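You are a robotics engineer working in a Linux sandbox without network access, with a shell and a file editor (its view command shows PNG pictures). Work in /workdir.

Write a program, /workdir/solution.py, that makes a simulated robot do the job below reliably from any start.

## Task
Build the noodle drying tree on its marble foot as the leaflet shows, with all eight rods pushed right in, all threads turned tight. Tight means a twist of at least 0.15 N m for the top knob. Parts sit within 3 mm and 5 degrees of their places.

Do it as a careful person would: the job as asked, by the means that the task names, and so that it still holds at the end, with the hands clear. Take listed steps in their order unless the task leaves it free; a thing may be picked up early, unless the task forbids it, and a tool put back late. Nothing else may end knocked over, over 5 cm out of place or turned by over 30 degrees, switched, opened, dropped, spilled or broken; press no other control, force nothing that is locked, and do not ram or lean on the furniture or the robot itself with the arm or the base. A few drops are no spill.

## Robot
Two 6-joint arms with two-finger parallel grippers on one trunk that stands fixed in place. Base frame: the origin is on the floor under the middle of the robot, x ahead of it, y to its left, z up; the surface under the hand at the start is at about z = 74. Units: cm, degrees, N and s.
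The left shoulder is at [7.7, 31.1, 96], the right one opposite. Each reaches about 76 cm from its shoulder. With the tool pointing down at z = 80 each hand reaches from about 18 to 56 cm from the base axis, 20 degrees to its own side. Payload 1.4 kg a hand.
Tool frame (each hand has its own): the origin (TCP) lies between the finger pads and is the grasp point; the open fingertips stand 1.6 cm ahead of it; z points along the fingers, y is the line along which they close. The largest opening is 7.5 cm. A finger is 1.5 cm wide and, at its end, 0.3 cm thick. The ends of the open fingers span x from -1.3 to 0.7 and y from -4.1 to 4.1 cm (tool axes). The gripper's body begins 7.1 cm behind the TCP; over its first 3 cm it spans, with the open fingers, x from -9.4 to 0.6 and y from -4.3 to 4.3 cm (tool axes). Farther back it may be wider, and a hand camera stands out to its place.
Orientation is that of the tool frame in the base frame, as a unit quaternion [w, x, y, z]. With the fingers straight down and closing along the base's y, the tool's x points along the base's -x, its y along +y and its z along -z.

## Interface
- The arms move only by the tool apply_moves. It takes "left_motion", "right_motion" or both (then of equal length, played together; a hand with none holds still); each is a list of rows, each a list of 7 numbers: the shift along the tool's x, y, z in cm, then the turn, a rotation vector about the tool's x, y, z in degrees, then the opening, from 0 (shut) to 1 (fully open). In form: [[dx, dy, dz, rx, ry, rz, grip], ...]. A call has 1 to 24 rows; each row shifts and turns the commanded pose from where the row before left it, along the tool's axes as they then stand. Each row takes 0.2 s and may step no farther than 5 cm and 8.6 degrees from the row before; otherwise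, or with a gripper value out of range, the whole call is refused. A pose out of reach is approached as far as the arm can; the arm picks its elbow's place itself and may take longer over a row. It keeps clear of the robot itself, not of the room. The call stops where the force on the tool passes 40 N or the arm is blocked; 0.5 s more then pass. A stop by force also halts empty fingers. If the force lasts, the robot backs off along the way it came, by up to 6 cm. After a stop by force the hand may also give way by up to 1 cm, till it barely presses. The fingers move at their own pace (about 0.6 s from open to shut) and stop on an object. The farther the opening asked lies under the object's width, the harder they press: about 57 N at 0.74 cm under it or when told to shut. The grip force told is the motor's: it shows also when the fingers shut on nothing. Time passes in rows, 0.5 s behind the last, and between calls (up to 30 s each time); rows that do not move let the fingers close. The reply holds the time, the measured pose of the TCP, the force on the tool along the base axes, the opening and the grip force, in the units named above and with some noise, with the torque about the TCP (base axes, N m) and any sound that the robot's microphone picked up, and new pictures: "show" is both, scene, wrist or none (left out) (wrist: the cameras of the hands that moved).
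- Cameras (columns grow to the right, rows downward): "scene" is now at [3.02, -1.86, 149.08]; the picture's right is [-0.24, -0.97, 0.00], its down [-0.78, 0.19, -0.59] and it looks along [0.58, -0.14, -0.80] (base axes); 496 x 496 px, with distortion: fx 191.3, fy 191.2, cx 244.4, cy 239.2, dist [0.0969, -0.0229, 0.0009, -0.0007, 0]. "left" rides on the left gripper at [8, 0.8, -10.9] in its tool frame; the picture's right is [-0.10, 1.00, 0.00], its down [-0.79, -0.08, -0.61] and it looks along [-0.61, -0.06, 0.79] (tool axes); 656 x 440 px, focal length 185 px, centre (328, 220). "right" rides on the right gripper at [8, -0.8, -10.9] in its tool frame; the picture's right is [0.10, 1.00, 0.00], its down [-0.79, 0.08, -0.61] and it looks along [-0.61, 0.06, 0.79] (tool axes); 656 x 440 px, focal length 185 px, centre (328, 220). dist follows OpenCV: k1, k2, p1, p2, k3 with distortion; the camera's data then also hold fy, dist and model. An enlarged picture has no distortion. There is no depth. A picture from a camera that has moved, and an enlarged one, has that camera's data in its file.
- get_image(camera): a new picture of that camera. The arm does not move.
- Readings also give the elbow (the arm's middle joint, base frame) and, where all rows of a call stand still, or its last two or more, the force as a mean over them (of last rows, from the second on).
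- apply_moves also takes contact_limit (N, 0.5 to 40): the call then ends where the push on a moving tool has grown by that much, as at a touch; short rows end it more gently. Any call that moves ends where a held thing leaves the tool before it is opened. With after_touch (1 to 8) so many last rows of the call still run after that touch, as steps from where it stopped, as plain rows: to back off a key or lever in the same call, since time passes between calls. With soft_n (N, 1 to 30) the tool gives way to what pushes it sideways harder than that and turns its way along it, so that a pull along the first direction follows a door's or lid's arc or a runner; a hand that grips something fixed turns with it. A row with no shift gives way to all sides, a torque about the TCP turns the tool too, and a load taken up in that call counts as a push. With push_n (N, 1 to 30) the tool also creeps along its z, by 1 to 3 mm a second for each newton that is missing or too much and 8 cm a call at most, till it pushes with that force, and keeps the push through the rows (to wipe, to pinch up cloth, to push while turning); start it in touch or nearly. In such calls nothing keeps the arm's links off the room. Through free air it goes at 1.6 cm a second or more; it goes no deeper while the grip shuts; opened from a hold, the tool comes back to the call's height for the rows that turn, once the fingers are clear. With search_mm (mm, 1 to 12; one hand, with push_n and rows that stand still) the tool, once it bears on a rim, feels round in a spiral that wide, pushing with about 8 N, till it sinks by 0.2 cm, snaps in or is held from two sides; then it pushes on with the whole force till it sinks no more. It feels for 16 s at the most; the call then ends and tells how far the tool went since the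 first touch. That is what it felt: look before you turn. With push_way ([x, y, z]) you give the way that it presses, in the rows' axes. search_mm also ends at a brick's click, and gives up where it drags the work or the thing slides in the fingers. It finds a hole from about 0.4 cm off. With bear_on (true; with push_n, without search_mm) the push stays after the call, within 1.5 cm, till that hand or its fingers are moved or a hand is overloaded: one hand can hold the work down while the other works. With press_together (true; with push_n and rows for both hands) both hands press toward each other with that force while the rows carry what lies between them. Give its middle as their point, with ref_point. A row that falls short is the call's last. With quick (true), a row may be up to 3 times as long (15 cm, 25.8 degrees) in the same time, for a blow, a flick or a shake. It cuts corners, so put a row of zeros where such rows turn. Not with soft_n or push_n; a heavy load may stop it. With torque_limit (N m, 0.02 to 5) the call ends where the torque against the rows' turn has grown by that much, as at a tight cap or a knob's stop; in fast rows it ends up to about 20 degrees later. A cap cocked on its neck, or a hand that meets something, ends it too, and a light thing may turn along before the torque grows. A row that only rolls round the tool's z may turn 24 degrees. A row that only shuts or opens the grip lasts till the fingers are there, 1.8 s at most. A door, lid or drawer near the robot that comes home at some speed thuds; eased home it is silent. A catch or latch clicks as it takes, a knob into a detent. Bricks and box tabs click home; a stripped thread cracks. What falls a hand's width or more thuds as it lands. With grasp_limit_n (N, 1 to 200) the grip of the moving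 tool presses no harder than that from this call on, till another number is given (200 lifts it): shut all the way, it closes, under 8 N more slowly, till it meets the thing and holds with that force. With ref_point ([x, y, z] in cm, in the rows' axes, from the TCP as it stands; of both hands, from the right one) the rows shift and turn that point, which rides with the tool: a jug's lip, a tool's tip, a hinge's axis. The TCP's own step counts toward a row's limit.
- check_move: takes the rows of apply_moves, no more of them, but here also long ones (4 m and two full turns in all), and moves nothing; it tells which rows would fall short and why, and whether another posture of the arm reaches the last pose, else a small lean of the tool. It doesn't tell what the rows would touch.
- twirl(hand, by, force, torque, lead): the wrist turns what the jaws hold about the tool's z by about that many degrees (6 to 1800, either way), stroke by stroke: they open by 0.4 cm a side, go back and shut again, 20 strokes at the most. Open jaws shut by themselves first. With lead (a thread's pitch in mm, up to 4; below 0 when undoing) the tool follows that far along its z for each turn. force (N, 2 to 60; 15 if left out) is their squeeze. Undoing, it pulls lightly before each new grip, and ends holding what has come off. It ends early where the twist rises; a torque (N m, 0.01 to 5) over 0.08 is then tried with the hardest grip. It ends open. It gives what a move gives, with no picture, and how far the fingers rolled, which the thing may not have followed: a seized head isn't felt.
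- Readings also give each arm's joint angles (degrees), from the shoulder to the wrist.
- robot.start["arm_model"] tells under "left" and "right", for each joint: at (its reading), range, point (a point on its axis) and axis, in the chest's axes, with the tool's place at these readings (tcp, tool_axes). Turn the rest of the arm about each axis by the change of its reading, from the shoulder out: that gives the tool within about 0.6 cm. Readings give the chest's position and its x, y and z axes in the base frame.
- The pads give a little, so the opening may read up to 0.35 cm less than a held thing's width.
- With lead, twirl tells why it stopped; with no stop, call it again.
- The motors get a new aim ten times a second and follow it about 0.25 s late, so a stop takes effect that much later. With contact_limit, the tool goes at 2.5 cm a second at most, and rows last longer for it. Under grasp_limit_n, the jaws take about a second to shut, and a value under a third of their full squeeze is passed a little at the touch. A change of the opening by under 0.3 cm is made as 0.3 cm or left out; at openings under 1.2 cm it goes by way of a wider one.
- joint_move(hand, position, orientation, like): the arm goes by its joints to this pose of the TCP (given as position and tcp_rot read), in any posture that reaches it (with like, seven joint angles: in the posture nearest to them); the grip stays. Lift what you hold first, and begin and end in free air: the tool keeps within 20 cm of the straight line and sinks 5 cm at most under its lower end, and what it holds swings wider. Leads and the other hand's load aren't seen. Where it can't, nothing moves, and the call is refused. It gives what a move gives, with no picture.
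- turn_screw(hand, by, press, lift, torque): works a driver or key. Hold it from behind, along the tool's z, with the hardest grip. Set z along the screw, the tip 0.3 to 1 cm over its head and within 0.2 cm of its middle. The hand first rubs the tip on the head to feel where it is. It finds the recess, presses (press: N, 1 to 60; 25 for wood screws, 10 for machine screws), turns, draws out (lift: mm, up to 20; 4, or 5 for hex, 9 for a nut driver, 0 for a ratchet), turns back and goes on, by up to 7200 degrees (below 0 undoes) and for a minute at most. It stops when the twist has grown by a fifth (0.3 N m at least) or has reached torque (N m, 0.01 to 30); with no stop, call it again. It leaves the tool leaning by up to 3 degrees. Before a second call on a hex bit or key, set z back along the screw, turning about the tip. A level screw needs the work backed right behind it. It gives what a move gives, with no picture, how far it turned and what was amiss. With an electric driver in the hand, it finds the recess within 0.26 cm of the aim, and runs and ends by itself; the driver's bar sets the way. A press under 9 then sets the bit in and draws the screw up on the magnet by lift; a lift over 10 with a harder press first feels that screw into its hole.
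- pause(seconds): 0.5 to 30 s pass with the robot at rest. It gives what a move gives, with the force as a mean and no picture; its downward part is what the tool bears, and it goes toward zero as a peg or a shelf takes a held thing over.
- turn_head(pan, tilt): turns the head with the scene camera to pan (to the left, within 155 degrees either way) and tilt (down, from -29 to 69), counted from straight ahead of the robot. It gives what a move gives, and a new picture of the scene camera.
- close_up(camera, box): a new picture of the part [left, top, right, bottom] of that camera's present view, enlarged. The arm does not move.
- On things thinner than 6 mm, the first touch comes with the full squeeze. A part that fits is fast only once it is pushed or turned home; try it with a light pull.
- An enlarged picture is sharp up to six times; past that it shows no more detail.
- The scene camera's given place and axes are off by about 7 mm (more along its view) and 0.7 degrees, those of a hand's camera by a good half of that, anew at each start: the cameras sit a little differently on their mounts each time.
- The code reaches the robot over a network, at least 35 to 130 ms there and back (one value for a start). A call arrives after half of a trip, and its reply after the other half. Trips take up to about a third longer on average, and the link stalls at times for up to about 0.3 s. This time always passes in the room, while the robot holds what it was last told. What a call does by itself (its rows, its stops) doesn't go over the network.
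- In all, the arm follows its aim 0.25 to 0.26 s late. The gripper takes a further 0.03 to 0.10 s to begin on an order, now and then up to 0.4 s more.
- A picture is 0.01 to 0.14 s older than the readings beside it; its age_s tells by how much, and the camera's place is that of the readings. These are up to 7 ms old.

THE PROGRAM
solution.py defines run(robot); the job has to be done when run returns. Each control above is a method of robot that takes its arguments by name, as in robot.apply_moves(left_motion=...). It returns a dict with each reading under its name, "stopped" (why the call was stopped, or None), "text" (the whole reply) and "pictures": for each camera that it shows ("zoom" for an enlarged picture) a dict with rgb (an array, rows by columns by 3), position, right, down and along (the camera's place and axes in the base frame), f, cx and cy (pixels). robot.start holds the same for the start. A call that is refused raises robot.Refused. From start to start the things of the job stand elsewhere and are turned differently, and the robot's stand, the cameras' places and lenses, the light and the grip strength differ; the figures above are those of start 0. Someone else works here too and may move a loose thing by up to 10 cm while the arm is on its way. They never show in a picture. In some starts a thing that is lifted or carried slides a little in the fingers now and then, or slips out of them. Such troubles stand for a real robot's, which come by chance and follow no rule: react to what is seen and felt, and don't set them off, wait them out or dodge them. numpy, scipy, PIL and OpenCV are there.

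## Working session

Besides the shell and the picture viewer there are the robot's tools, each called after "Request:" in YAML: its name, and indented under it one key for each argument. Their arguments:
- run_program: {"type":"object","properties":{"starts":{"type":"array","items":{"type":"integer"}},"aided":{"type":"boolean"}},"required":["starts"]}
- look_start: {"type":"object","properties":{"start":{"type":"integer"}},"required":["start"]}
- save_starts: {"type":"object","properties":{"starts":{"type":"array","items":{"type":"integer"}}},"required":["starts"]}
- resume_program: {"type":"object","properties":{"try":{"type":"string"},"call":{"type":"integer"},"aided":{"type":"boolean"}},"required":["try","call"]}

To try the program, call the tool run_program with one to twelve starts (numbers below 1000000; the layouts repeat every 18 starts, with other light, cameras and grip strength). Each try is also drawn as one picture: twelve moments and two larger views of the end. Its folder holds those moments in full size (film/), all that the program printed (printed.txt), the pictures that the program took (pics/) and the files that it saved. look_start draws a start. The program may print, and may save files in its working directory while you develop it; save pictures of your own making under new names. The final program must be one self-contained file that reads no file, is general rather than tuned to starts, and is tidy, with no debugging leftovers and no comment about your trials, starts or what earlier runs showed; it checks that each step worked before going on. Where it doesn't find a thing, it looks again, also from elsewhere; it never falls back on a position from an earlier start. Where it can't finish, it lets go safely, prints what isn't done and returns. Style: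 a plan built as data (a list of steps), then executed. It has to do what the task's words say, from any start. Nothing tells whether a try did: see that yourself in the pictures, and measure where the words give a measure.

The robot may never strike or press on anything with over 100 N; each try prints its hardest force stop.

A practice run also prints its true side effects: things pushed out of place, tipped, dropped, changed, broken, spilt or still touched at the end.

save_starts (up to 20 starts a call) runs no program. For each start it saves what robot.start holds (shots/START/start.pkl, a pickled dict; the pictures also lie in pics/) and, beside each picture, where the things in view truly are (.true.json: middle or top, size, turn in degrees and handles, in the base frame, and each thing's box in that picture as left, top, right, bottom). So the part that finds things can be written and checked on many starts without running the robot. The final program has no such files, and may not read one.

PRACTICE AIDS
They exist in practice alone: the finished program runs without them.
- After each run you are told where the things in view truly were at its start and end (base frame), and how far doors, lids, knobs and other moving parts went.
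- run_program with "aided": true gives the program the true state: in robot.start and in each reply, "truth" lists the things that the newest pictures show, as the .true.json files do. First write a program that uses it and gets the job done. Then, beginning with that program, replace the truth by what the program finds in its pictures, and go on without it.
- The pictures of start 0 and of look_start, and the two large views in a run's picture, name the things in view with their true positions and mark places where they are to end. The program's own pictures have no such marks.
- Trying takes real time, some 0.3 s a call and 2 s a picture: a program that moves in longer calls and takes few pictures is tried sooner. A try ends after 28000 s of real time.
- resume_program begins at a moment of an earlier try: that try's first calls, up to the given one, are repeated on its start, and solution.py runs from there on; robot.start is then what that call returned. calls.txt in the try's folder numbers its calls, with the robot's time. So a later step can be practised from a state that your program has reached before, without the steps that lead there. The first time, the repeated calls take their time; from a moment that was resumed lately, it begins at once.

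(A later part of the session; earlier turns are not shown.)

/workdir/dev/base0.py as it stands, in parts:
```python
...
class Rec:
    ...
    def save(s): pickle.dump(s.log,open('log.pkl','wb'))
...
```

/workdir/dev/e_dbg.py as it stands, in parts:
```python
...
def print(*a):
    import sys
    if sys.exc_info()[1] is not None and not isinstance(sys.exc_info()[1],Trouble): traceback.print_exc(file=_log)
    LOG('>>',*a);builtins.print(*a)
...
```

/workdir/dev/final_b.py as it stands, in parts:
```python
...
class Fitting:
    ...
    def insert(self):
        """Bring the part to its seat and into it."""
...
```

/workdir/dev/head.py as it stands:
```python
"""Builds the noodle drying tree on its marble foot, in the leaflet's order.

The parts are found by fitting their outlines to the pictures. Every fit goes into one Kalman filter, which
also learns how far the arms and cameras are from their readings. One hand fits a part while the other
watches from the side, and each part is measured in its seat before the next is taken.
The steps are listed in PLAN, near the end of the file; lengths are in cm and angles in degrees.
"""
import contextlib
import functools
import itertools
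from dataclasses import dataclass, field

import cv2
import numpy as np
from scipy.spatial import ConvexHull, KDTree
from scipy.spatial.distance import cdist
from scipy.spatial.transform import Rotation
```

View /workdir/runs/063_start332/film.png

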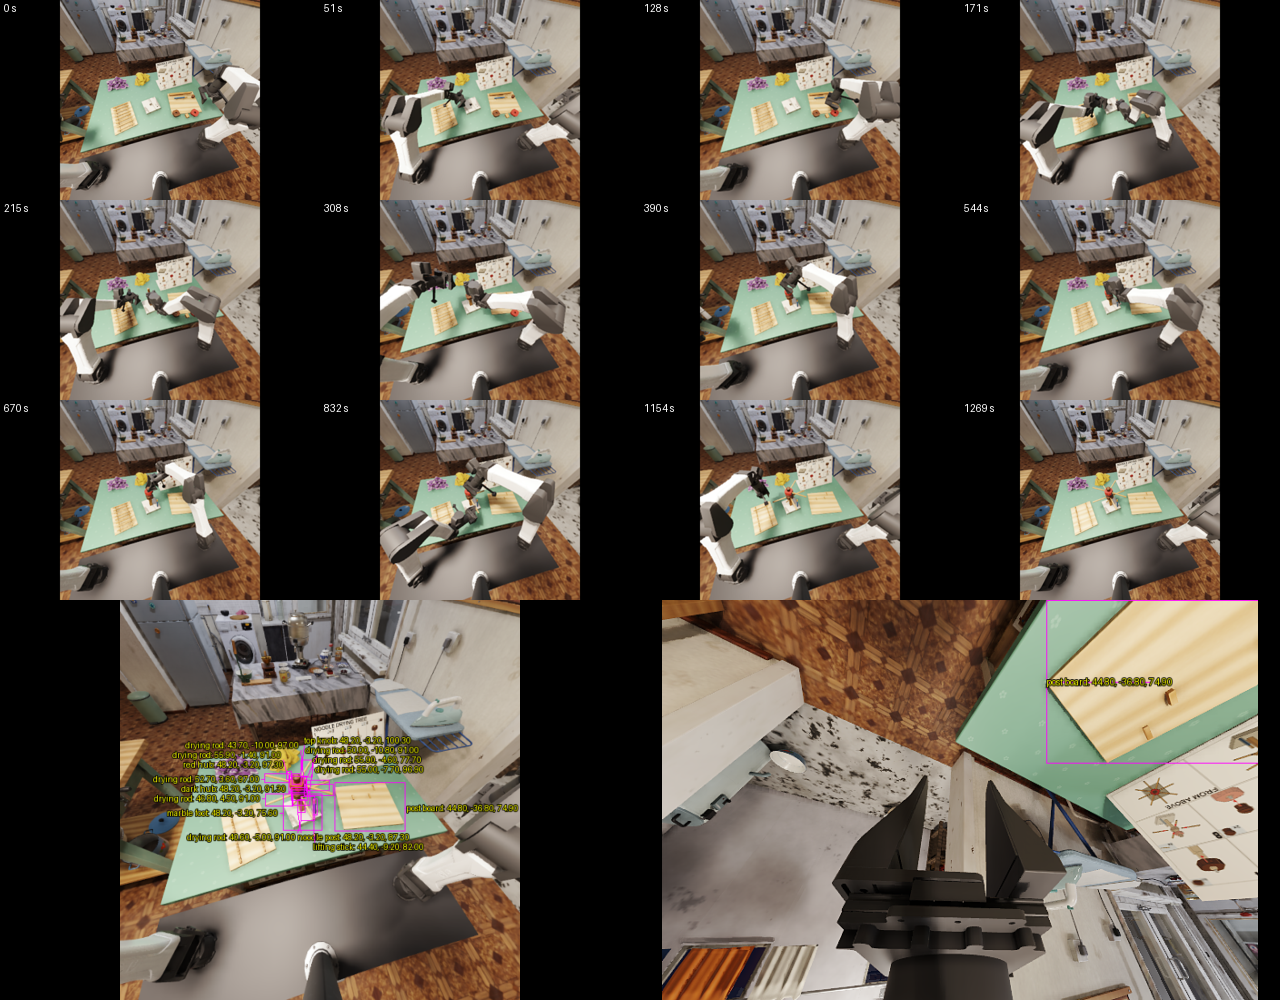

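```bash
cd /workdir; md5sum solution.py dev/final_b.py; ls runs/063_start332; ls runs/063_start332/pics | grep png | sed -n '1,2000p' | tail -60; sed -n '685,720p' runs/063_start332/calls.txt | cut -c1-260; cat runs/063_start332/printed.txt
```

```text
0fc5ba077bfa2580276c74bdb807ede5  solution.py
0fc5ba077bfa2580276c74bdb807ede5  dev/final_b.py
calls.txt
film
film.png
pics
printed.txt
solution.py
643_zoom.png
644_zoom.png
645_zoom.png
646_zoom.png
647_zoom.png
648_zoom.png
649_zoom.png
650_zoom.png
651_zoom.png
652_zoom.png
653_zoom.png
654_zoom.png
655_zoom.png
656_zoom.png
659_zoom.png
662_zoom.png
664_zoom.png
673_zoom.png
676_zoom.png
677_zoom.png
682_zoom.png
683_zoom.png
694_zoom.png
695_zoom.png
699_zoom.png
701_zoom.png
709_zoom.png
712_zoom.png
717_zoom.png
718_zoom.png
725_zoom.png
726_zoom.png
731_zoom.png
733_zoom.png
738_zoom.png
742_zoom.png
744_zoom.png
745_zoom.png
753_zoom.png
754_zoom.png
758_zoom.png
759_zoom.png
760_zoom.png
761_zoom.png
762_zoom.png
763_zoom.png
764_zoom.png
765_zoom.png
766_zoom.png
767_zoom.png
768_zoom.png
769_zoom.png
770_zoom.png
771_zoom.png
772_zoom.png
773_zoom.png
774_zoom.png
777_zoom.png
779_zoom.png
781_zoom.png
685 1159.2 s close_up
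686 1160.5 s apply_moves
687 1161.5 s apply_moves
688 1162.9 s apply_moves
689 1165.8 s apply_moves
690 1165.9 s close_up
691 1167.0 s apply_moves
692 1173.6 s apply_moves
693 1176.4 s apply_moves
694 1176.4 s close_up
695 1177.6 s apply_moves
696 1177.7 s close_up
697 1178.0 s close_up
698 1179.2 s apply_moves
699 1182.2 s apply_moves
700 1183.6 s apply_moves
701 1185.0 s apply_moves
702 1185.8 s apply_moves
703 1186.9 s apply_moves
704 1188.1 s apply_moves
705 1188.2 s close_up
706 1188.7 s close_up
707 1194.6 s apply_moves
708 1200.7 s apply_moves
709 1203.7 s apply_moves
710 1203.8 s close_up
711 1203.9 s close_up
712 1203.9 s close_up
713 1204.0 s close_up
714 1204.1 s close_up
715 1204.2 s close_up
716 1204.3 s close_up
717 1204.3 s close_up
718 1204.4 s close_up
719 1204.5 s close_up
720 1204.6 s close_up
Done: stand the lifting stick in the foot.
Done: stand the post in the foot.
Done: slide the dark hub onto the post.
Done: slide the spacer onto the post.
Done: slide the red hub onto the post.
Done: screw the knob on tight.
Done: push four rods into the dark hub.
Done: look the lower rods over while they are easy to reach.
Trouble: the rod 4 did not stay in its place.
Stopped: the rod 4 lies where it cannot be taken.
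Not done: push four rods into the red hub.
Not done: make sure that all eight rods are right in and straight.
```

```bash
cd /workdir; wc -l src/*.py dev/head.py; ls dev; cat dev/mk.sh
```

```text
    96 src/a_geom.py
   192 src/b_shape.py
   122 src/c_parts.py
   232 src/c_view.py
   213 src/c_wfind.py
    76 src/d_kin.py
   163 src/e_belief.py
   183 src/f_plan.py
   186 src/g_arm.py
   171 src/h_cell.py
    51 src/i_watch.py
   178 src/i_xfind.py
   220 src/j_hold.py
   181 src/k_skills.py
   266 src/l_fit.py
   135 src/m_screw.py
   152 src/n_steps.py
    17 dev/head.py
  2834 total
base0.py
batch.py
cases.pkl
cases.py
chk.py
cl.py
cmp.py
dr.sh
e1.py
e10.py
e11.py
e12.py
e2.py
e3.py
e4.py
e5.py
e6.py
e7.py
e8.py
e9.py
e_b.py
e_common.py
e_dbg.py
e_drop.py
e_lvl.py
e_r.py
e_rods.py
e_x.py
e_y.py
ekf.py
endm.py
far.py
far2.py
final_a.py
final_b.py
g2.py
head.py
hs.py
hue.py
judge.py
kin0.py
l.py
lat.py
lat2.py
lg.sh
load.py
mc.py
mem.py
mk.sh
mock.py
mock2.py
mock3.py
mont.py
one.py
pushes.py
replay.py
resc.py
rp.py
rp2.py
rr.py
searches.pkl
src_v1
src_v10
src_v11
src_v12
src_v13
src_v14
src_v15
src_v16
src_v2
src_v3
src_v4
src_v5
src_v6
src_v7
src_v8
src_v9
src_v9pre
ss.py
sub.py
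sur.py
sur2.py
sv.py
t1.py
t10.py
t11.py
t12.py
t13.py
t14.py
t15.py
t16.py
t17.py
t18.py
t19.py
t2.py
t20.py
t21.py
t22.py
t23.py
t24.py
t25.py
t26.py
t27.py
t28.py
t29.py
t3.py
t30.py
t31.py
t32.py
t33.py
t34.py
t35.py
t36.py
t37.py
t38.py
t39.py
t4.py
t40.py
t41.py
t42.py
t43.py
t44.py
t45.py
t46.py
t47.py
t48.py
t49.py
t5.py
t50.py
t51.py
t52.py
t6.py
t7.py
t8.py
t9.py
txt.py
unused.py
which.txt
why.py
#!/bin/bash
# usage: mk.sh files...  -> solution.py = head + src + files ; mk.sh /dev/null gives the final program
cd /workdir
( cat dev/head.py; for f in src/*.py; do echo; echo; cat $f; done ) > solution.py
if [ "$1" != /dev/null ]; then
python3 - <<'P'
s=open('/workdir/solution.py').read()
for a,b in (("        fit = locate(view, shape_of(name), prior, cov)\n","        self.note(view, name, fit, prior)\n"),
            ("    kind, found = kind_of(name), seek(cell, plan, name, sharp, guesses)\n","    cell.note_search(plan, sharp, name, found.mark, found.pose)\n")):
    assert s.count(a)==1,a
    s=s.replace(a,a+b)
open('/workdir/solution.py','w').write(s)
P
( echo; cat "$@" ) >> solution.py
fi
python3 -m py_compile solution.py
```

```bash
cd /workdir; cat dev/mont.py; python3 - <<'P'
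from PIL import Image, ImageDraw
import os
names=[738,742,744,745,753,754]
ims=[Image.open(f'runs/063_start332/pics/{n}_zoom.png').convert('RGB') for n in names]
print([i.size for i in ims])
W=660;H=500
M=Image.new('RGB',(W*3,H*2))
for k,(n,i) in enumerate(zip(names,ims)):
    i=i.copy(); i.thumbnail((W,H)); 
    ImageDraw.Draw(i).text((5,5),str(n),fill=(255,255,0))
    M.paste(i,((k%3)*W,(k//3)*H))
M.save('/tmp/m332.png')
P
```

```text
import sys
from PIL import Image, ImageDraw
def mont(files,out,cols=2,rot=0,scale=1):
    ims=[Image.open(f).convert('RGB').rotate(rot,expand=True) for f in files]
    ims=[i.resize((int(i.width*scale),int(i.height*scale)),Image.LANCZOS) for i in ims]
    w=max(i.width for i in ims);h=max(i.height for i in ims)
    M=Image.new('RGB',(w*cols,h*((len(ims)+cols-1)//cols)))
    for k,i in enumerate(ims):
        ImageDraw.Draw(i).text((3,3),files[k].split('/')[-1],fill=(255,0,255))
        M.paste(i,(w*(k%cols),h*(k//cols)))
    M.save(out)
if __name__=='__main__':
    a=sys.argv
    mont(a[5:],a[1],int(a[2]),int(a[3]),float(a[4]))
[(656, 440), (656, 440), (656, 440), (656, 440), (656, 440), (656, 440)]
```

```bash
cd /workdir; cat src/l_fit.py
```

```text
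# ---------------------------------------------------------------- fitting a held part

class Fitting:
    """The filling of one seat. Heights count back along the seat's z axis."""

    def __init__(self, cell, step, place):
        self.cell, self.belief, self.step, self.place = cell, cell.belief, step, place
        self.arm = self.name = None
        self.engaged = False    # whether the held part has been led up to the mouth or into it

    @property
    def helper(self):
        return self.cell.other(self.arm)

    @property
    def seat(self):
        return self.belief[self.step.base] @ self.place

    @property
    def tip(self):
        return self.arm.grip[:3, 3]

    def at(self, height, wiggle=np.eye(4)):
        return self.seat @ shift(z=height) @ wiggle @ inv(self.arm.grip)

    def height(self):
        return float((inv(self.seat) @ self.belief[self.name])[2, 3])

    def mouth(self, *heights):
        return apply(self.seat, [(0, 0, self.step.stroke + height) for height in heights])

    def look(self, camera, close=False, least=0.4):
        """Look at the seat's mouth and the part, or only its tip; tell which of the two were there."""
        points = self.mouth(-0.7, 1.5)
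        if not close:
            points = np.vstack([points, self.cell.corners(self.name)])
        names = self.step.base, self.name
        return set(self.cell.look(camera, *names, points=points, margin=self.step.margin, least=least))

    def allow_play(self):
        """The post has play in the foot, and so has what is on it."""
        if self.step.base != 'foot':
            self.belief.loosen('post', doubt(0.02, (0.25, 0.25, 0.7)))

    def allow_slide(self, cm, degrees):
        self.belief.loosen(self.name, doubt((cm, 0.01, cm), (0.1, degrees, 0.1), self.arm.tool))

    def choose_twin(self):
        return Reach(self.cell, self.arm, self.name).fitting(self.seat, self.step.stroke, inv(self.arm.grip))[1]

    def fetch(self):
        """Have the part in a hand, held so that it can go in."""
        cell, step = self.cell, self.step
        if not any(arm.held and kind_of(arm.held) == step.part for arm in cell.arms.values()):
            take(cell, way_to_take(cell, step.part, lambda: self.seat, step.stroke))
        self.arm = next(arm for arm in cell.arms.values() if arm.held)
        self.name = self.arm.held
        rest(self.helper)
        twin = self.choose_twin()
        if twin is None:
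            put_away(cell, self.arm)
            raise Trouble(f'the {self.name} was held so that it could not be fitted')
        self.place = self.place @ twin

    def bring_helper(self):
        axis, mouth = self.seat[:3, 2], self.mouth(0, 0.7, 1.4, 2.5)
        sight = np.cross(np.cross(axis, mouth[0] - self.belief[self.arm.camera][:3, 3]), axis)
        watch(self.cell, self.helper, mouth, across(axis, sight), skip=[self.name, self.step.base])

    def make_out(self, camera):
        """Look at the mouth and the part; where the part does not show, it may have slid in the fingers."""
        seen = self.look(camera, least=0.45)
        if self.name not in seen and self.cell.in_sight(camera, self.name):
            self.allow_slide(0.8, 9)
            seen |= self.look(camera, least=0.45)
        return seen

    def line_up(self):
        """Bring the part just before the mouth, seen from both hands; tell whether it shows there."""
        arm, stroke = self.arm, self.step.stroke
        self.allow_play()
        self.allow_slide(0.25, 2.5)
        seen = self.make_out(arm.camera)
        if seen == {self.name, self.step.base}:
            arm.glide(self.at(stroke + 1.0))
        self.bring_helper()
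        seen |= self.make_out(self.helper.camera)
        if self.step.base not in seen:
            raise Lost('foot', f'the {self.step.base} is not where it was')
        if self.name not in seen:
            put_away(self.cell, arm)
            raise Trouble(f'the {self.name} shifted in the fingers')
        arm.settle(self.at(stroke + 0.5), self.tip, within=0.15)
        return any([self.name in self.look(camera, close=True) for camera in (arm.camera, self.helper.camera)])

    def push(self, poses, force):
        self.arm.move(*poses, load=-force * self.seat[:3, 2], point=self.tip)

    def circle(self, height, radius, twist, turns=2):
        angles = np.arange(6 * turns + 1) * 60
        sizes = np.r_[np.linspace(0.6, 1, len(angles) - 1), 0]
        return [self.at(height, pose(level(a) * radius * s, rot(Z * twist * s * np.sin(np.radians(a / 2)))))
                for a, s in zip(angles, sizes)]

    def enter(self):
        """Lead the part in by its chamfer; tell whether it went in."""
        stroke, goal = self.step.stroke, self.step.stroke - self.step.lead
        self.arm.settle(self.at(stroke + 0.3), self.tip, within=0.1)
        self.engaged = True
        self.push([self.at(h) for h in np.arange(stroke, goal - 0.5, -0.2)], 0.5)
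        for share, radius in ((0.3, 0.2), (0.6, 0.35)):
            if self.height() > goal:
                self.push(self.circle(self.height() - 0.4, radius, 2), share * self.step.force)
        return self.height() < goal

    def slide_home(self):
        """Push on, harder where it sticks, till the part stands under the full force."""
        force = 1.0
        for _ in range(30):
            before = self.height()
            stride = float(np.clip(before - 0.2, 0.4, 1.8))
            poses = [self.at(before - d) for d in np.linspace(0, stride, 5)[1:]]
            if force > 3 and before > 0.3:
                poses += self.circle(before - stride, 0.15, 1.5, turns=1)
            self.push(poses, force)
            if before - self.height() > 0.4 * stride + 0.1 and self.height() > -1:
                force = max(1.0, force - 2)
            elif force < self.step.force:
                force = min(self.step.force, force + 3)
            else:
                break
        deepest = self.height()
        self.arm.move(self.at(max(deepest, -self.step.give)))
        return deepest < min(0.45, self.step.stroke - self.step.lead)

    def back_out(self):
        self.arm.glide(self.at(self.step.stroke + 2.0), step=0.8)
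        self.engaged = False

    def withdraw(self):
        self.arm.set_gap(gap_for(self.name))
        self.arm.glide(drawn_back(self.arm.tool, self.seat))

    def let_go(self):
        self.arm.release(self.step.base)
        self.withdraw()

    def insert(self):
        """Bring the part to its seat and into it."""
        self.engaged = False
        self.arm.travel(self.at(self.step.stroke + 2.5))
        for _ in range(4):
            if self.line_up() and self.enter() and self.slide_home():
                return self.let_go()
            self.back_out()
        put_away(self.cell, self.arm)
        raise Trouble(f'the {self.name} would not go in')

    def suppose(self, height):
        """Take the part to be in its seat, at about this height."""
        cov = doubt((0.06, 0.06, 0.35), (1, 1, 1.5), self.place)
        self.belief.put(self.name, self.place @ shift(z=height), cov, self.step.base)

    def check(self, *expected):
        """Look for the part where it was let go, at one height after another; gives its height over the seat."""
        cameras = self.arm.camera, self.helper.camera
        self.allow_play()
        for second_view, height in itertools.product((False, True), expected):
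            self.suppose(height)
            if second_view:
                corners = self.cell.corners(self.name)
                watch(self.cell, self.helper, corners, along(corners[0] - arm_base(self.helper.hand)), [self.name])
            if any([self.name in self.look(camera, least=0.65) for camera in cameras]):
                return self.height()
        raise Lost(self.name, f'the {self.name} did not stay in its place')

    def way_to_push(self):
        """The arm, grasp and twin with which the part is best taken hold of where it sits; or None."""
        stroke = self.height() - 2.5
        errand = Errand(self.cell, self.name, self.seat, stroke)
        ways = [(*grasps[0], arm) for arm, grasps in errand.grasps.items() if grasps]
        if not ways:
            return None
        _, grasp, arm = min(ways, key=lambda way: way[0])
        return arm, grasp, Reach(self.cell, arm, self.name).fitting(self.seat, stroke, grasp)[1]

    def push_again(self):
        name, way = self.name, self.way_to_push()
        if way is None:
            raise Missing(f'the {name} is not right home, and cannot be reached')
        arm, grasp, twin = way
        rename_axes(self.belief, name, self.belief[name] @ twin)
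        self.arm, self.place, arm.opening = arm, self.place @ twin, gap_for(name) / OPEN
        rest(self.helper)
        arm.travel(drawn_back(self.belief[name] @ grasp, self.seat))
        self.look(arm.camera)
        arm.settle(drawn_back(self.belief[name] @ grasp, self.seat), within=0.15)
        arm.glide(self.belief[name] @ grasp)
        grip_part(arm, name)
        self.slide_home()
        self.let_go()
        self.view_with(self.helper)

    def view_with(self, arm):
        """Bring a free hand to where it sees the fitted part square from the side."""
        axis, length = self.seat[:3, 2], shape_of(self.name).corners()[:, 2].max()
        points = np.vstack([self.mouth(0), apply(self.seat, np.outer((0.5, 1, 1), length * Z))])
        watch(self.cell, arm, points, lambda sight: 3 * (sight @ axis) ** 2, [self.name, self.step.base], stay=0.6)

    def leeway(self, pushes):
        """The more pushes a part has stood, the more of a gap is put down to the cameras."""
        return self.step.leeway + 0.06 * pushes

    def finish(self):
        """Make sure that the part is right home."""
        pushes = 0
        while self.check(0, self.height()) > self.leeway(pushes):
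            if pushes == 3:
                raise Missing(f'the {self.name} does not go right home')
            self.push_again()
            pushes += 1

    def run(self):
        """Go on from wherever the last attempt got to."""
        find(self.cell, 'foot')
        if self.belief.parents.get(self.name) != self.step.base:
            self.fetch()
            try:
                self.insert()
            except Slipped:
                aside = norm((inv(self.seat) @ self.belief[self.name])[:2, 3])
                if not self.engaged and (aside > 0.6 or self.height() > self.step.stroke + 1):
                    raise
                print(f'The {self.name} slipped at the mouth of its seat.')
                self.belief.attach(self.name, self.step.base)
                self.withdraw()
        self.finish()


class Rechecking(Fitting):
    """A second look at a rod that has been fitted."""

    def __init__(self, cell, step, place):
        super().__init__(cell, step, place)
        fitted = [name for name in cell.things if kind_of(name) == step.part and cell.belief.parents[name] == step.base]
        self.name = min(fitted, key=lambda name: norm(cell.belief[name][:3, 3] - self.seat[:3, 3]))
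        self.arm, self.seen = cell.arms['left'], False
        self.suppose(0)

    def measure_with(self, arm):
        self.view_with(arm)
        self.cell.look(arm.camera, 'foot', 'post')
        self.seen |= self.name in self.look(arm.camera, least=0.55)

    def miss(self):
        """How far the rod is short of its seat or, in the play of its hole, has its middle to one side."""
        middle = apply(self.belief[self.name], SHAPES['rod'].middle) - self.seat[:3, 3]
        return max(self.height(), abs(middle @ np.cross(Z, self.seat[:3, 2])))

    def amiss(self, pushes):
        return not self.seen or self.miss() > self.leeway(pushes)

    def run(self):
        if self.seen and self.belief.parents[self.name] == self.step.base:
            self.push_again()
        super().run()
```

View /tmp/m332.png

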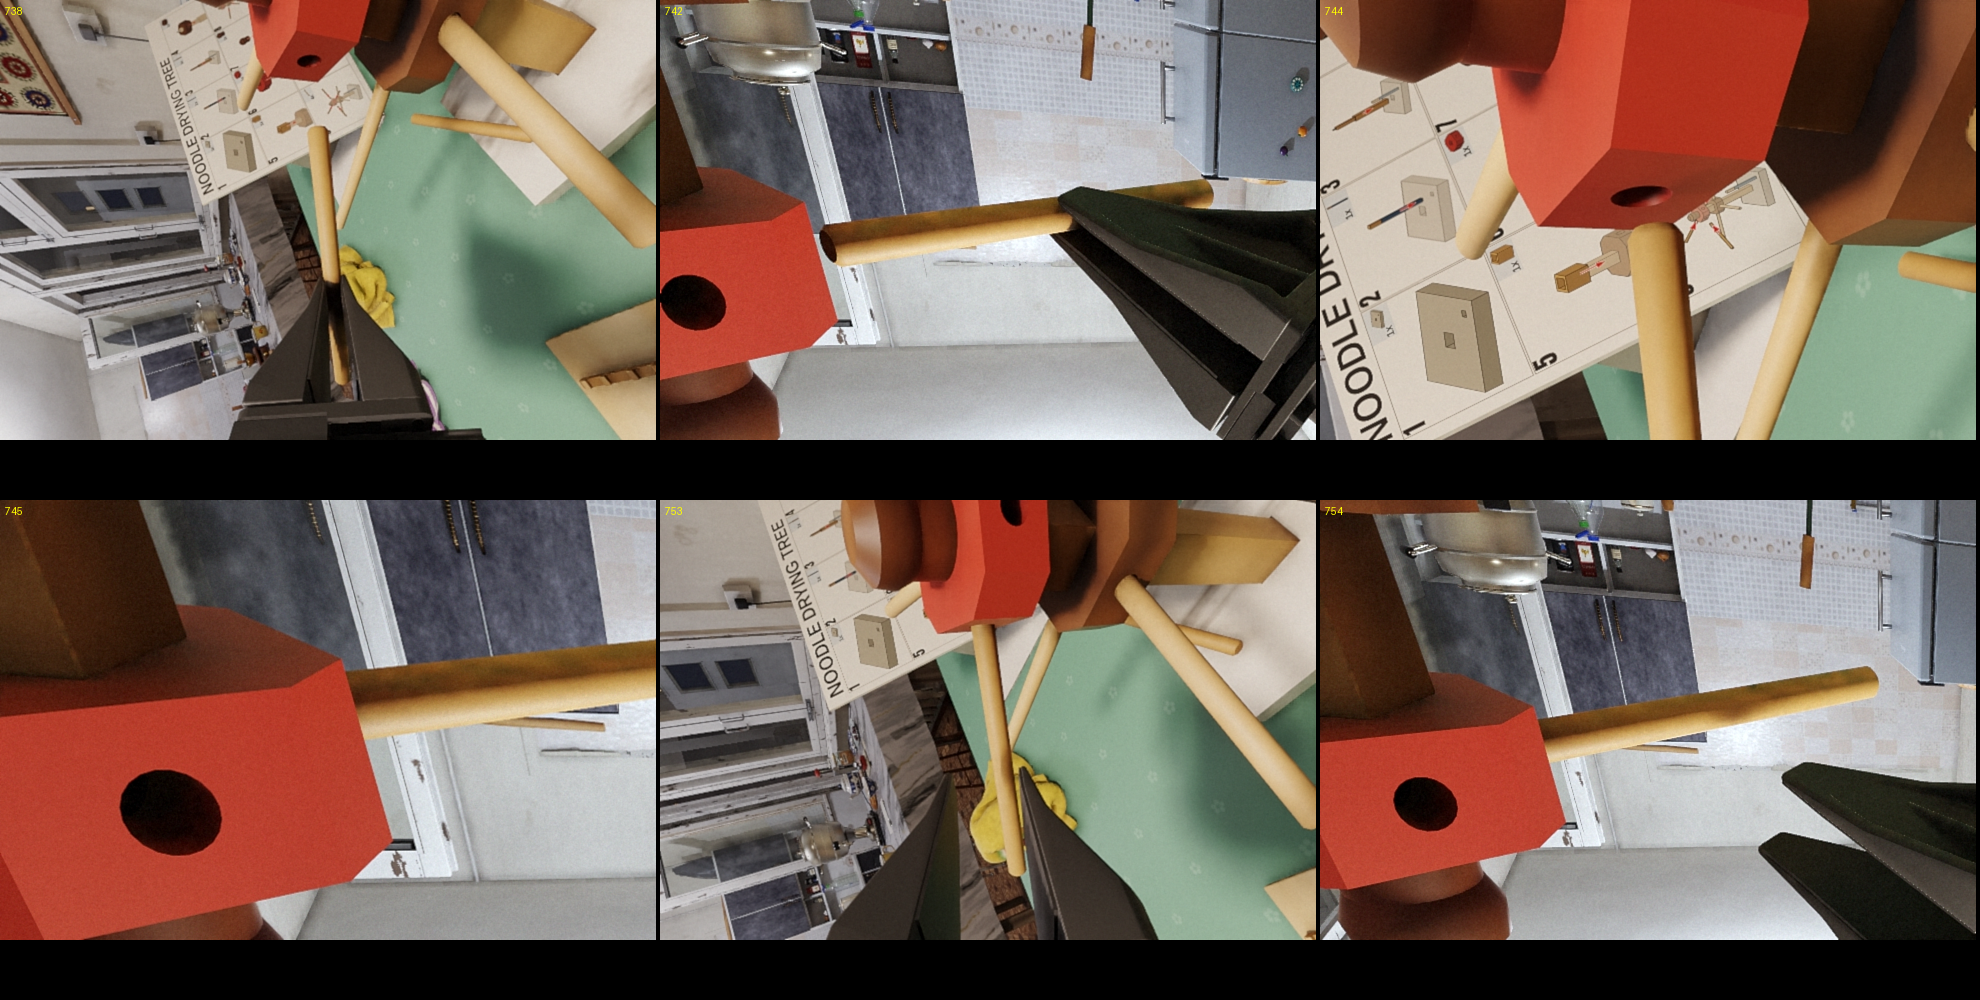

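```bash
cd /workdir; python3 - <<'P'
from PIL import Image, ImageDraw
import os
def M(names,out,cols=3):
    W=660;H=444
    m=Image.new('RGB',(W*cols,H*((len(names)+cols-1)//cols)))
    for k,n in enumerate(names):
        i=Image.open(f'runs/063_start332/pics/{n:03d}_zoom.png').convert('RGB'); i.thumbnail((W,H))
        ImageDraw.Draw(i).text((5,5),str(n),fill=(255,0,255))
        m.paste(i,((k%cols)*W,(k//cols)*H))
    m.save(out)
l=sorted(int(f[:3]) for f in os.listdir('runs/063_start332/pics') if f.endswith('_zoom.png'))
print(l[-130:])
M([659,662,664,673,676,677,682,683,694,695,699,701],'/tmp/m332b.png')
P
sed -n '560,684p' runs/063_start332/calls.txt | awk '{printf "%s:%s:%s  ",$1,$2,substr($4,1,5)}'
```

```text
[279, 281, 439, 440, 443, 445, 451, 453, 458, 459, 470, 471, 474, 476, 482, 486, 488, 489, 499, 500, 503, 505, 511, 515, 517, 518, 528, 529, 532, 534, 540, 545, 548, 549, 561, 562, 566, 567, 569, 570, 573, 574, 576, 577, 581, 582, 584, 585, 587, 588, 590, 591, 595, 597, 602, 605, 606, 612, 613, 626, 627, 628, 629, 631, 632, 633, 634, 640, 641, 642, 643, 644, 645, 646, 647, 648, 649, 650, 651, 652, 653, 654, 655, 656, 659, 662, 664, 673, 676, 677, 682, 683, 694, 695, 699, 701, 709, 712, 717, 718, 725, 726, 731, 733, 738, 742, 744, 745, 753, 754, 758, 759, 760, 761, 762, 763, 764, 765, 766, 767, 768, 769, 770, 771, 772, 773, 774, 777, 779, 781]
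560:978.2:apply  561:978.3:close  562:978.7:close  563:980.3:apply  564:981.3:apply  565:982.3:apply  566:983.4:apply  567:983.4:close  568:983.9:close  569:985.2:apply  570:986.4:apply  571:987.4:apply  572:988.4:apply  573:991.4:apply  574:994.5:apply  575:997.8:apply  576:999.1:apply  577:1000.5:apply  578:1001.3:apply  579:1002.3:apply  580:1003.7:apply  581:1003.8:close  582:1004.2:close  583:1004.7:close  584:1005.1:close  585:1008.3:apply  586:1008.4:close  587:1008.8:close  588:1009.7:close  589:1010.1:close  590:1016.0:apply  591:1017.4:apply  592:1018.2:apply  593:1019.0:apply  594:1023.4:apply  595:1023.5:close  596:1023.5:close  597:1023.6:close  598:1023.7:close  599:1023.7:close  600:1023.8:close  601:1023.9:close  602:1024.0:close  603:1024.0:close  604:1024.1:close  605:1024.2:close  606:1024.3:close  607:1024.4:close  608:1024.4:close  609:1024.5:close  610:1024.6:close  611:1024.7:close  612:1036.9:apply  613:1037.0:close  614:1049.3:apply  615:1054.2:apply  616:1054.3:close  617:1055.5:apply  618:1055.6:close  619:1056.5:apply  620:1057.3:apply  621:1058.1:apply  622:1058.8:apply  623:1059.8:apply  624:1060.8:apply  625:1062.2:apply  626:1067.3:apply  627:1067.3:close  628:1068.7:apply  629:1073.7:apply  630:1073.8:close  631:1074.1:close  632:1075.4:apply  633:1076.2:apply  634:1077.0:apply  635:1077.9:apply  636:1077.9:close  637:1078.2:close  638:1079.3:apply  639:1080.1:apply  640:1081.0:apply  641:1084.0:apply  642:1085.4:apply  643:1086.8:apply  644:1088.2:apply  645:1089.0:apply  646:1089.9:apply  647:1091.1:apply  648:1091.2:close  649:1091.7:close  650:1099.0:apply  651:1103.2:apply  652:1103.2:close  653:1104.7:apply  654:1104.8:close  655:1105.6:apply  656:1106.4:apply  657:1107.6:apply  658:1108.5:apply  659:1110.0:apply  660:1117.1:apply  661:1121.1:apply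  662:1121.1:close  663:1122.4:apply  664:1127.0:apply  665:1127.1:close  666:1128.3:apply  667:1129.0:apply  668:1130.0:apply  669:1130.8:apply  670:1130.9:close  671:1131.3:close  672:1134.7:apply  673:1136.0:apply  674:1137.4:apply  675:1138.2:apply  676:1139.2:apply  677:1140.4:apply  678:1140.4:close  679:1140.9:close  680:1147.5:apply  681:1153.7:apply  682:1157.7:apply  683:1157.8:close  684:1159.2:apply  
```

View /tmp/m332b.png

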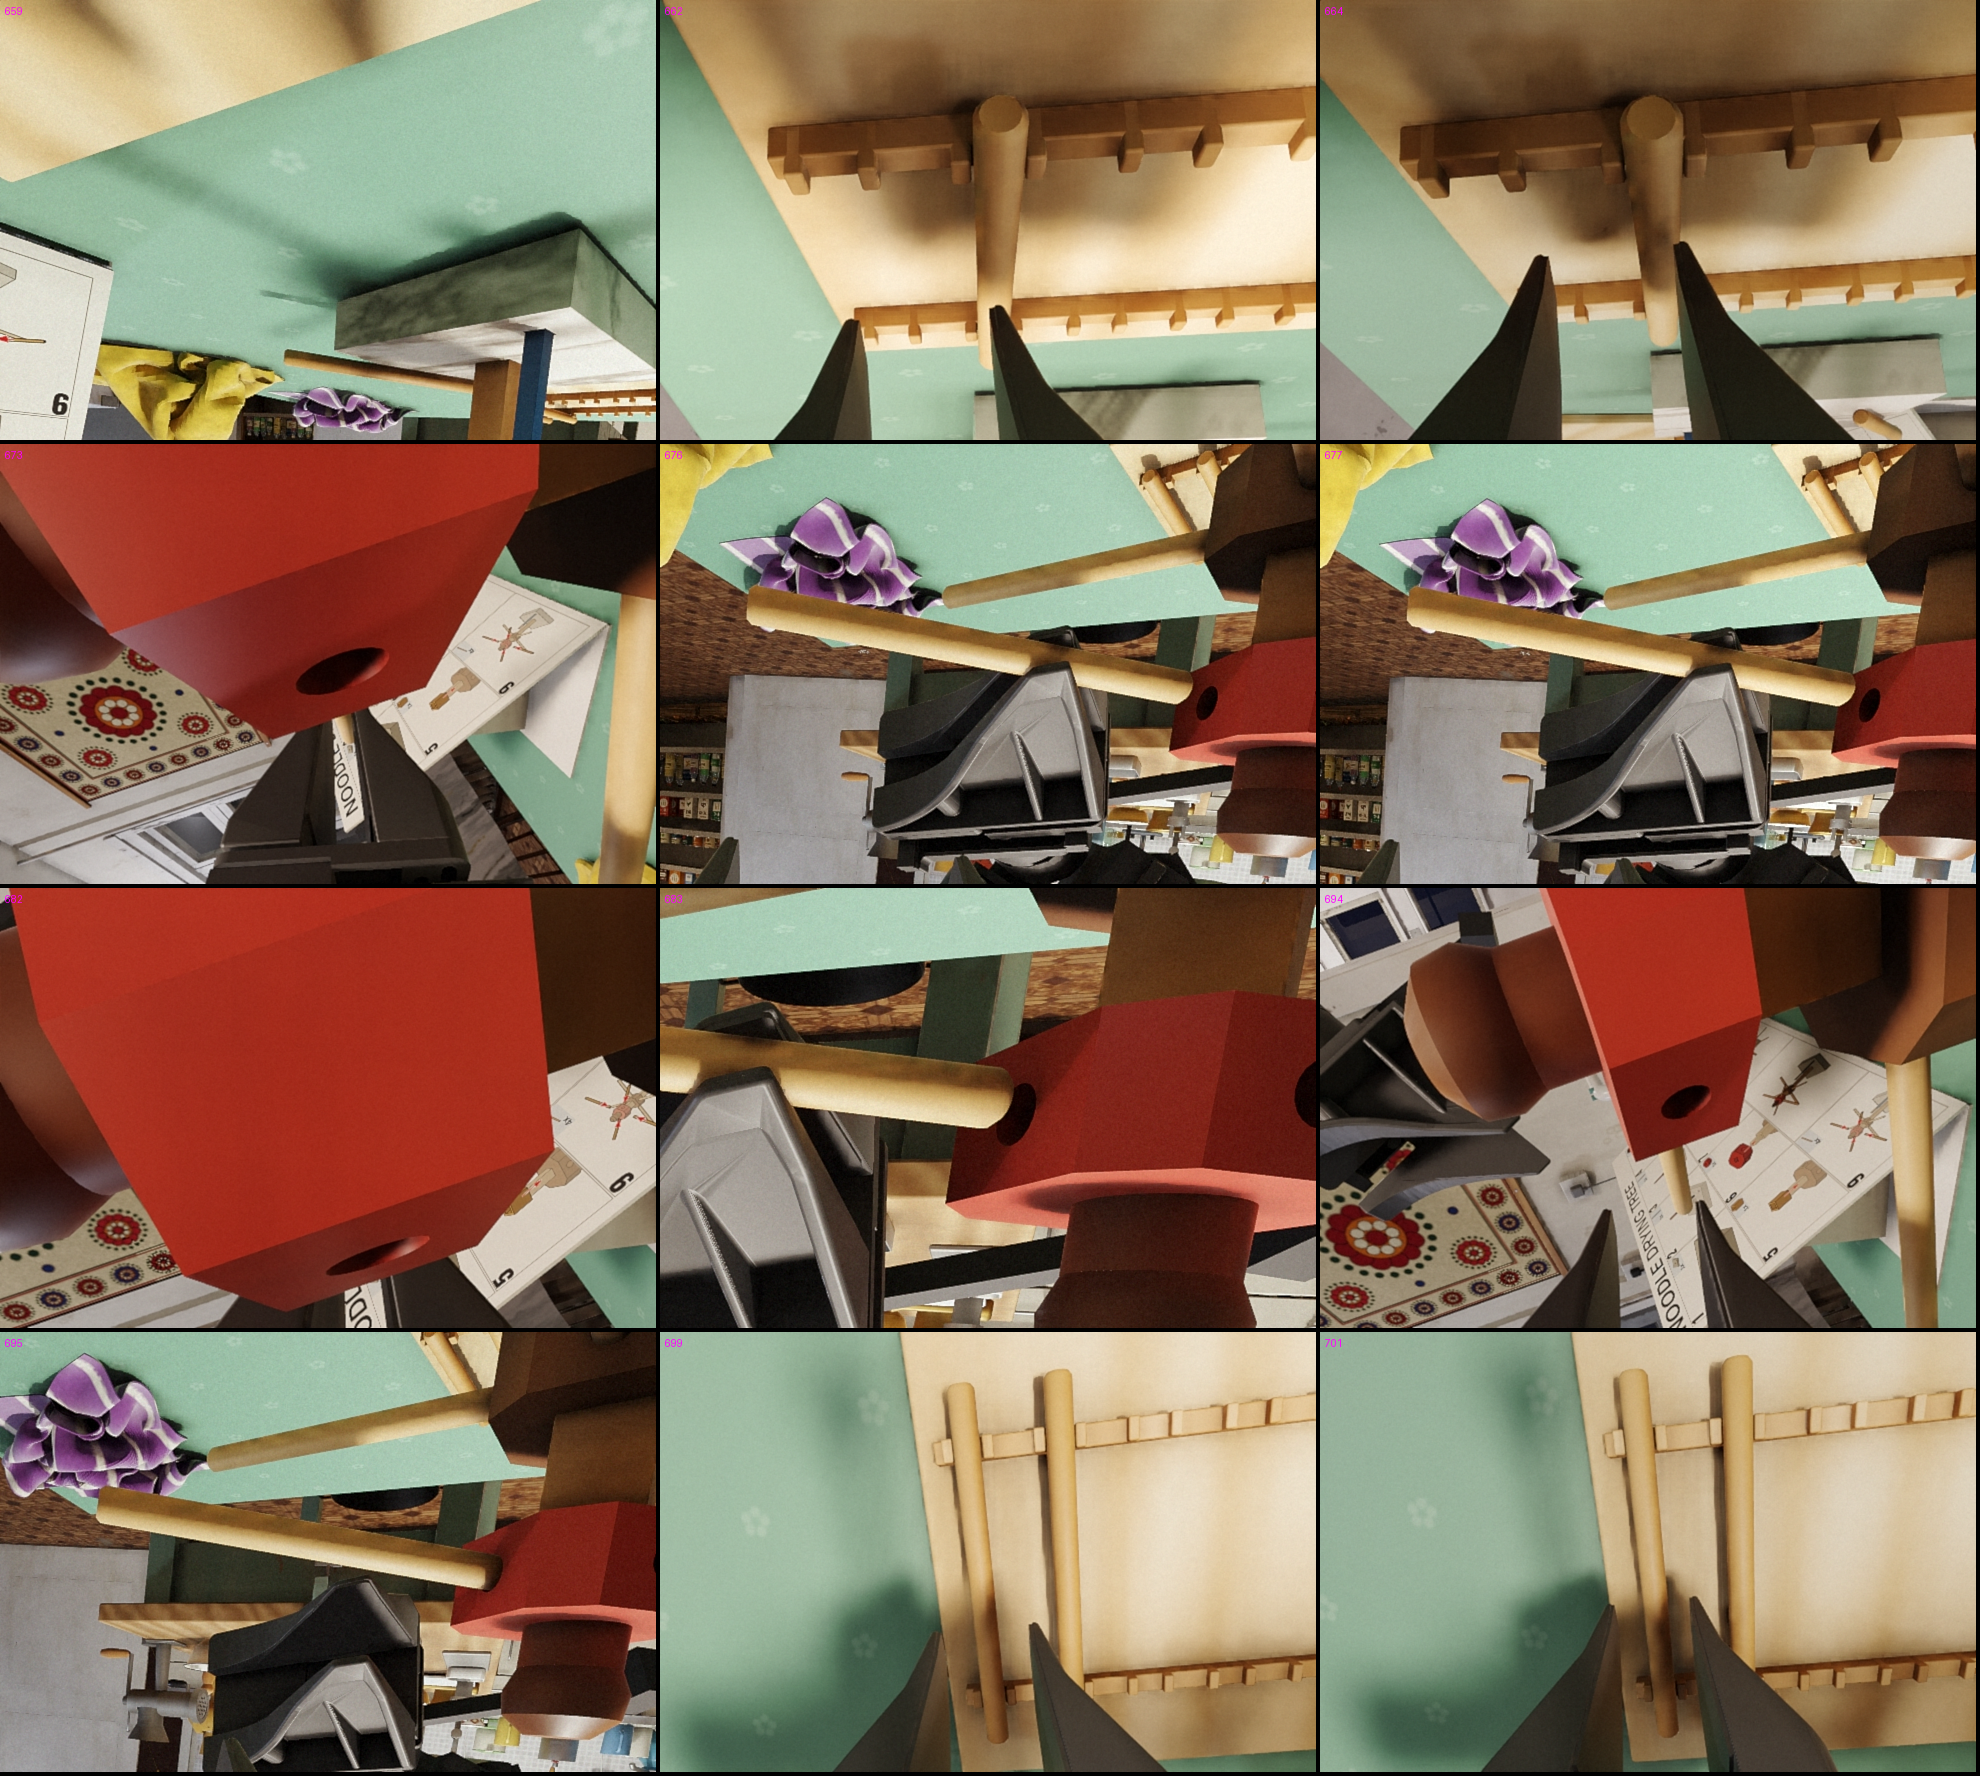

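```bash
cd /workdir; cat > /tmp/mm.py <<'P'
from PIL import Image, ImageDraw
import os
def M(d,names,out,cols=3):
    W=660;H=444
    m=Image.new('RGB',(W*cols,H*((len(names)+cols-1)//cols)))
    for k,n in enumerate(names):
        i=Image.open(f'{d}/pics/{n:03d}_zoom.png').convert('RGB'); i.thumbnail((W,H))
        ImageDraw.Draw(i).text((5,5),str(n),fill=(255,0,255))
        m.paste(i,((k%cols)*W,(k//cols)*H))
    m.save(out)
P
python3 - <<'P'
import sys; sys.path.insert(0,'/tmp')
from mm import M
M('runs/063_start332',[597,602,605,606,612,613,626,627,628,629,631,632],'/tmp/m332c.png')
P
sed -n '540,566p' runs/063_start332/calls.txt | awk '{printf "%s:%s:%s  ",$1,$2,substr($4,1,5)}'; cat src/n_steps.py
```

```text
540:939.1:close  541:939.4:close  542:943.1:apply  543:943.2:close  544:943.6:close  545:947.0:apply  546:947.1:close  547:947.4:close  548:955.1:apply  549:956.7:apply  550:961.4:apply  551:961.5:close  552:962.7:apply  553:962.8:close  554:964.0:apply  555:965.0:apply  556:966.3:apply  557:971.2:apply  558:971.3:close  559:973.3:apply  560:978.2:apply  561:978.3:close  562:978.7:close  563:980.3:apply  564:981.3:apply  565:982.3:apply  566:983.4:apply  # ---------------------------------------------------------------- the plan

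@dataclass
class Step:
    """One picture of the leaflet. Lengths are in cm, along the way on which the part goes in."""
    text: str
    part: str
    base: str
    seats: list            # the part's poses in the base's frame
    stroke: float          # from the mouth to the seat
    lead: float            # once the hand has gone on this far, the part has found its way
    margin: float          # what to take into a picture around the mouth
    force: float = 7.0     # N, the firmest push
    give: float = 0.1      # how far the seat gives way to a push
    leeway: float = 0.3    # how far the part may seem to be short of its seat
    skill: type = Fitting

    def carry_out(self, cell):
        """Fill the seats, those first that are farthest from the left arm."""
        def distance(seat):
            return norm(apply(cell.belief[self.base] @ seat, 10 * Z) - arm_base('left'))

        for seat in sorted(self.seats, key=distance, reverse=True):
            persist(cell, self.skill(cell, self, seat).run)


@dataclass
class Review:
    """A close look at the rods of some steps; those that are not right in and straight are seated anew."""
    text: str
    steps: list
    tolerance: float = np.inf    # how far a rod that cannot be reached may be off

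    def measure(self, cell):
        checks = [Rechecking(cell, step, seat) for step in self.steps for seat in step.seats]
        checks[0].allow_play()
        for arm in cell.arms.values():
            rest(cell.other(arm))
            for check in sorted(checks, key=lambda check: heading(check.seat[:3, 2]) % 180):
                check.measure_with(arm)
        return checks

    def carry_out(self, cell):
        for pushes in range(3):
            amiss = [check for check in persist(cell, lambda: self.measure(cell)) if check.amiss(pushes)]
            beyond_reach = [check for check in amiss if check.seen and check.way_to_push() is None]
            for check in amiss:
                if check not in beyond_reach:
                    persist(cell, check.run)
            if amiss == beyond_reach:
                break
        for check in beyond_reach:
            if check.miss() > self.tolerance:
                raise Missing(f'the {check.name} is {10 * check.miss():.1f} mm off its place, and cannot be reached')


def onto_post(text, part, height, degrees=0, **more):
    seat = shift(z=SHOULDER + height) @ turn(Z, degrees)
    return Step(text, part, 'post', [seat], POST_LENGTH - SHOULDER - height, **more)


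def rods_into(hub, floor, lead):
    seats = [frame(level(90 * k) * floor + Z * HUB_HEIGHT / 2, level(90 * k), Z) for k in range(4)]
    return Step(f'push four rods into the {hub}', 'rod', hub, seats, HUB_RADIUS - floor, lead, 3.0,
                force=2.5, give=0.3, leeway=0.2)


TRUNK_STEPS = [
    Step('stand the lifting stick in the foot', 'stick', 'foot', [shift(*STICK_HOLE, -STICK_HOLE_DEPTH)],
         STICK_HOLE_DEPTH, 0.8, 2.0),
    Step('stand the post in the foot', 'post', 'foot', [shift(z=-POST_HOLE_DEPTH)], POST_HOLE_DEPTH, 0.8, 2.6),
    onto_post('slide the dark hub onto the post', 'dark hub', 0, lead=2.0, margin=3.8),
    onto_post('slide the spacer onto the post', 'spacer', HUB_HEIGHT, lead=2.0, margin=2.4),
    onto_post('slide the red hub onto the post', 'red hub', HUB_HEIGHT + SPACER_HEIGHT, 45, lead=2.0, margin=3.8),
    onto_post('screw the knob on tight', 'knob', 2 * HUB_HEIGHT + SPACER_HEIGHT, lead=0.2, margin=2.4,
              force=4.0, leeway=0.2, skill=Screwing),
]
LOWER_RODS, UPPER_RODS = rods_into('dark hub', 0.8, lead=1.3), rods_into('red hub', 1.13, lead=1.9)
PLAN = [
    *TRUNK_STEPS,
    LOWER_RODS,
    Review('look the lower rods over while they are easy to reach', [LOWER_RODS]),
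    UPPER_RODS,
    Review('make sure that all eight rods are right in and straight', [LOWER_RODS, UPPER_RODS], tolerance=0.3),
]


def persist(cell, action, tries=6):
    """Carry an action out; after a trouble, take stock and try again."""
    lost = []
    for left in reversed(range(tries)):
        try:
            while lost:
                look_again(cell, lost.pop())
            return action()
        except Missing:
            raise
        except Trouble as trouble:
            print(f'Trouble: {trouble}.')
            if not left:
                raise
            if isinstance(trouble, Slipped):
                cell.forget(trouble.name)
            if isinstance(trouble, Lost):
                lost.append(trouble.name)


def get_ready(cell):
    for arm in cell.arms.values():
        arm.glide(shift(z=max(0, 96 - arm.tool[2, 3])) @ arm.tool)
    survey(cell)
    for arm in cell.arms.values():
        persist(cell, lambda: (cell.knows('foot') or find(cell, 'foot'), calibrate(cell, arm)))
    for name in BOARDS + PARTS:
        if not cell.knows(name):
            persist(cell, lambda: find(cell, name))


def lay_out(cell, steps):
    """While nothing stands in the way yet, move the parts that could not be taken in their turn."""
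    built = {}
    for step in steps:
        seat = built.get(step.base, cell.belief[step.base]) @ step.seats[0]
        with contextlib.suppress(Missing):    # it may yet come free when the parts before it are gone
            persist(cell, lambda: way_to_take(cell, step.part, lambda: seat, step.stroke, built))
        built[step.part] = seat


def stand_clear(cell):
    """Set down whatever is held, and take the hands away."""
    for arm in cell.arms.values():
        try:
            if arm.held:
                put_away(cell, arm)
            rest(arm)
        except Exception as trouble:
            print(f'The {arm.hand} hand is not clear: {trouble}.')


def run(robot):
    cell, to_do = Cell(robot), list(PLAN)
    try:
        get_ready(cell)
        lay_out(cell, TRUNK_STEPS)
        while to_do:
            to_do[0].carry_out(cell)
            print(f'Done: {to_do.pop(0).text}.')
    except Exception as trouble:    # whatever it is, the hands are still taken away
        print(f'Stopped: {trouble}.')
    stand_clear(cell)
    for step in to_do:
        print(f'Not done: {step.text}.')
```

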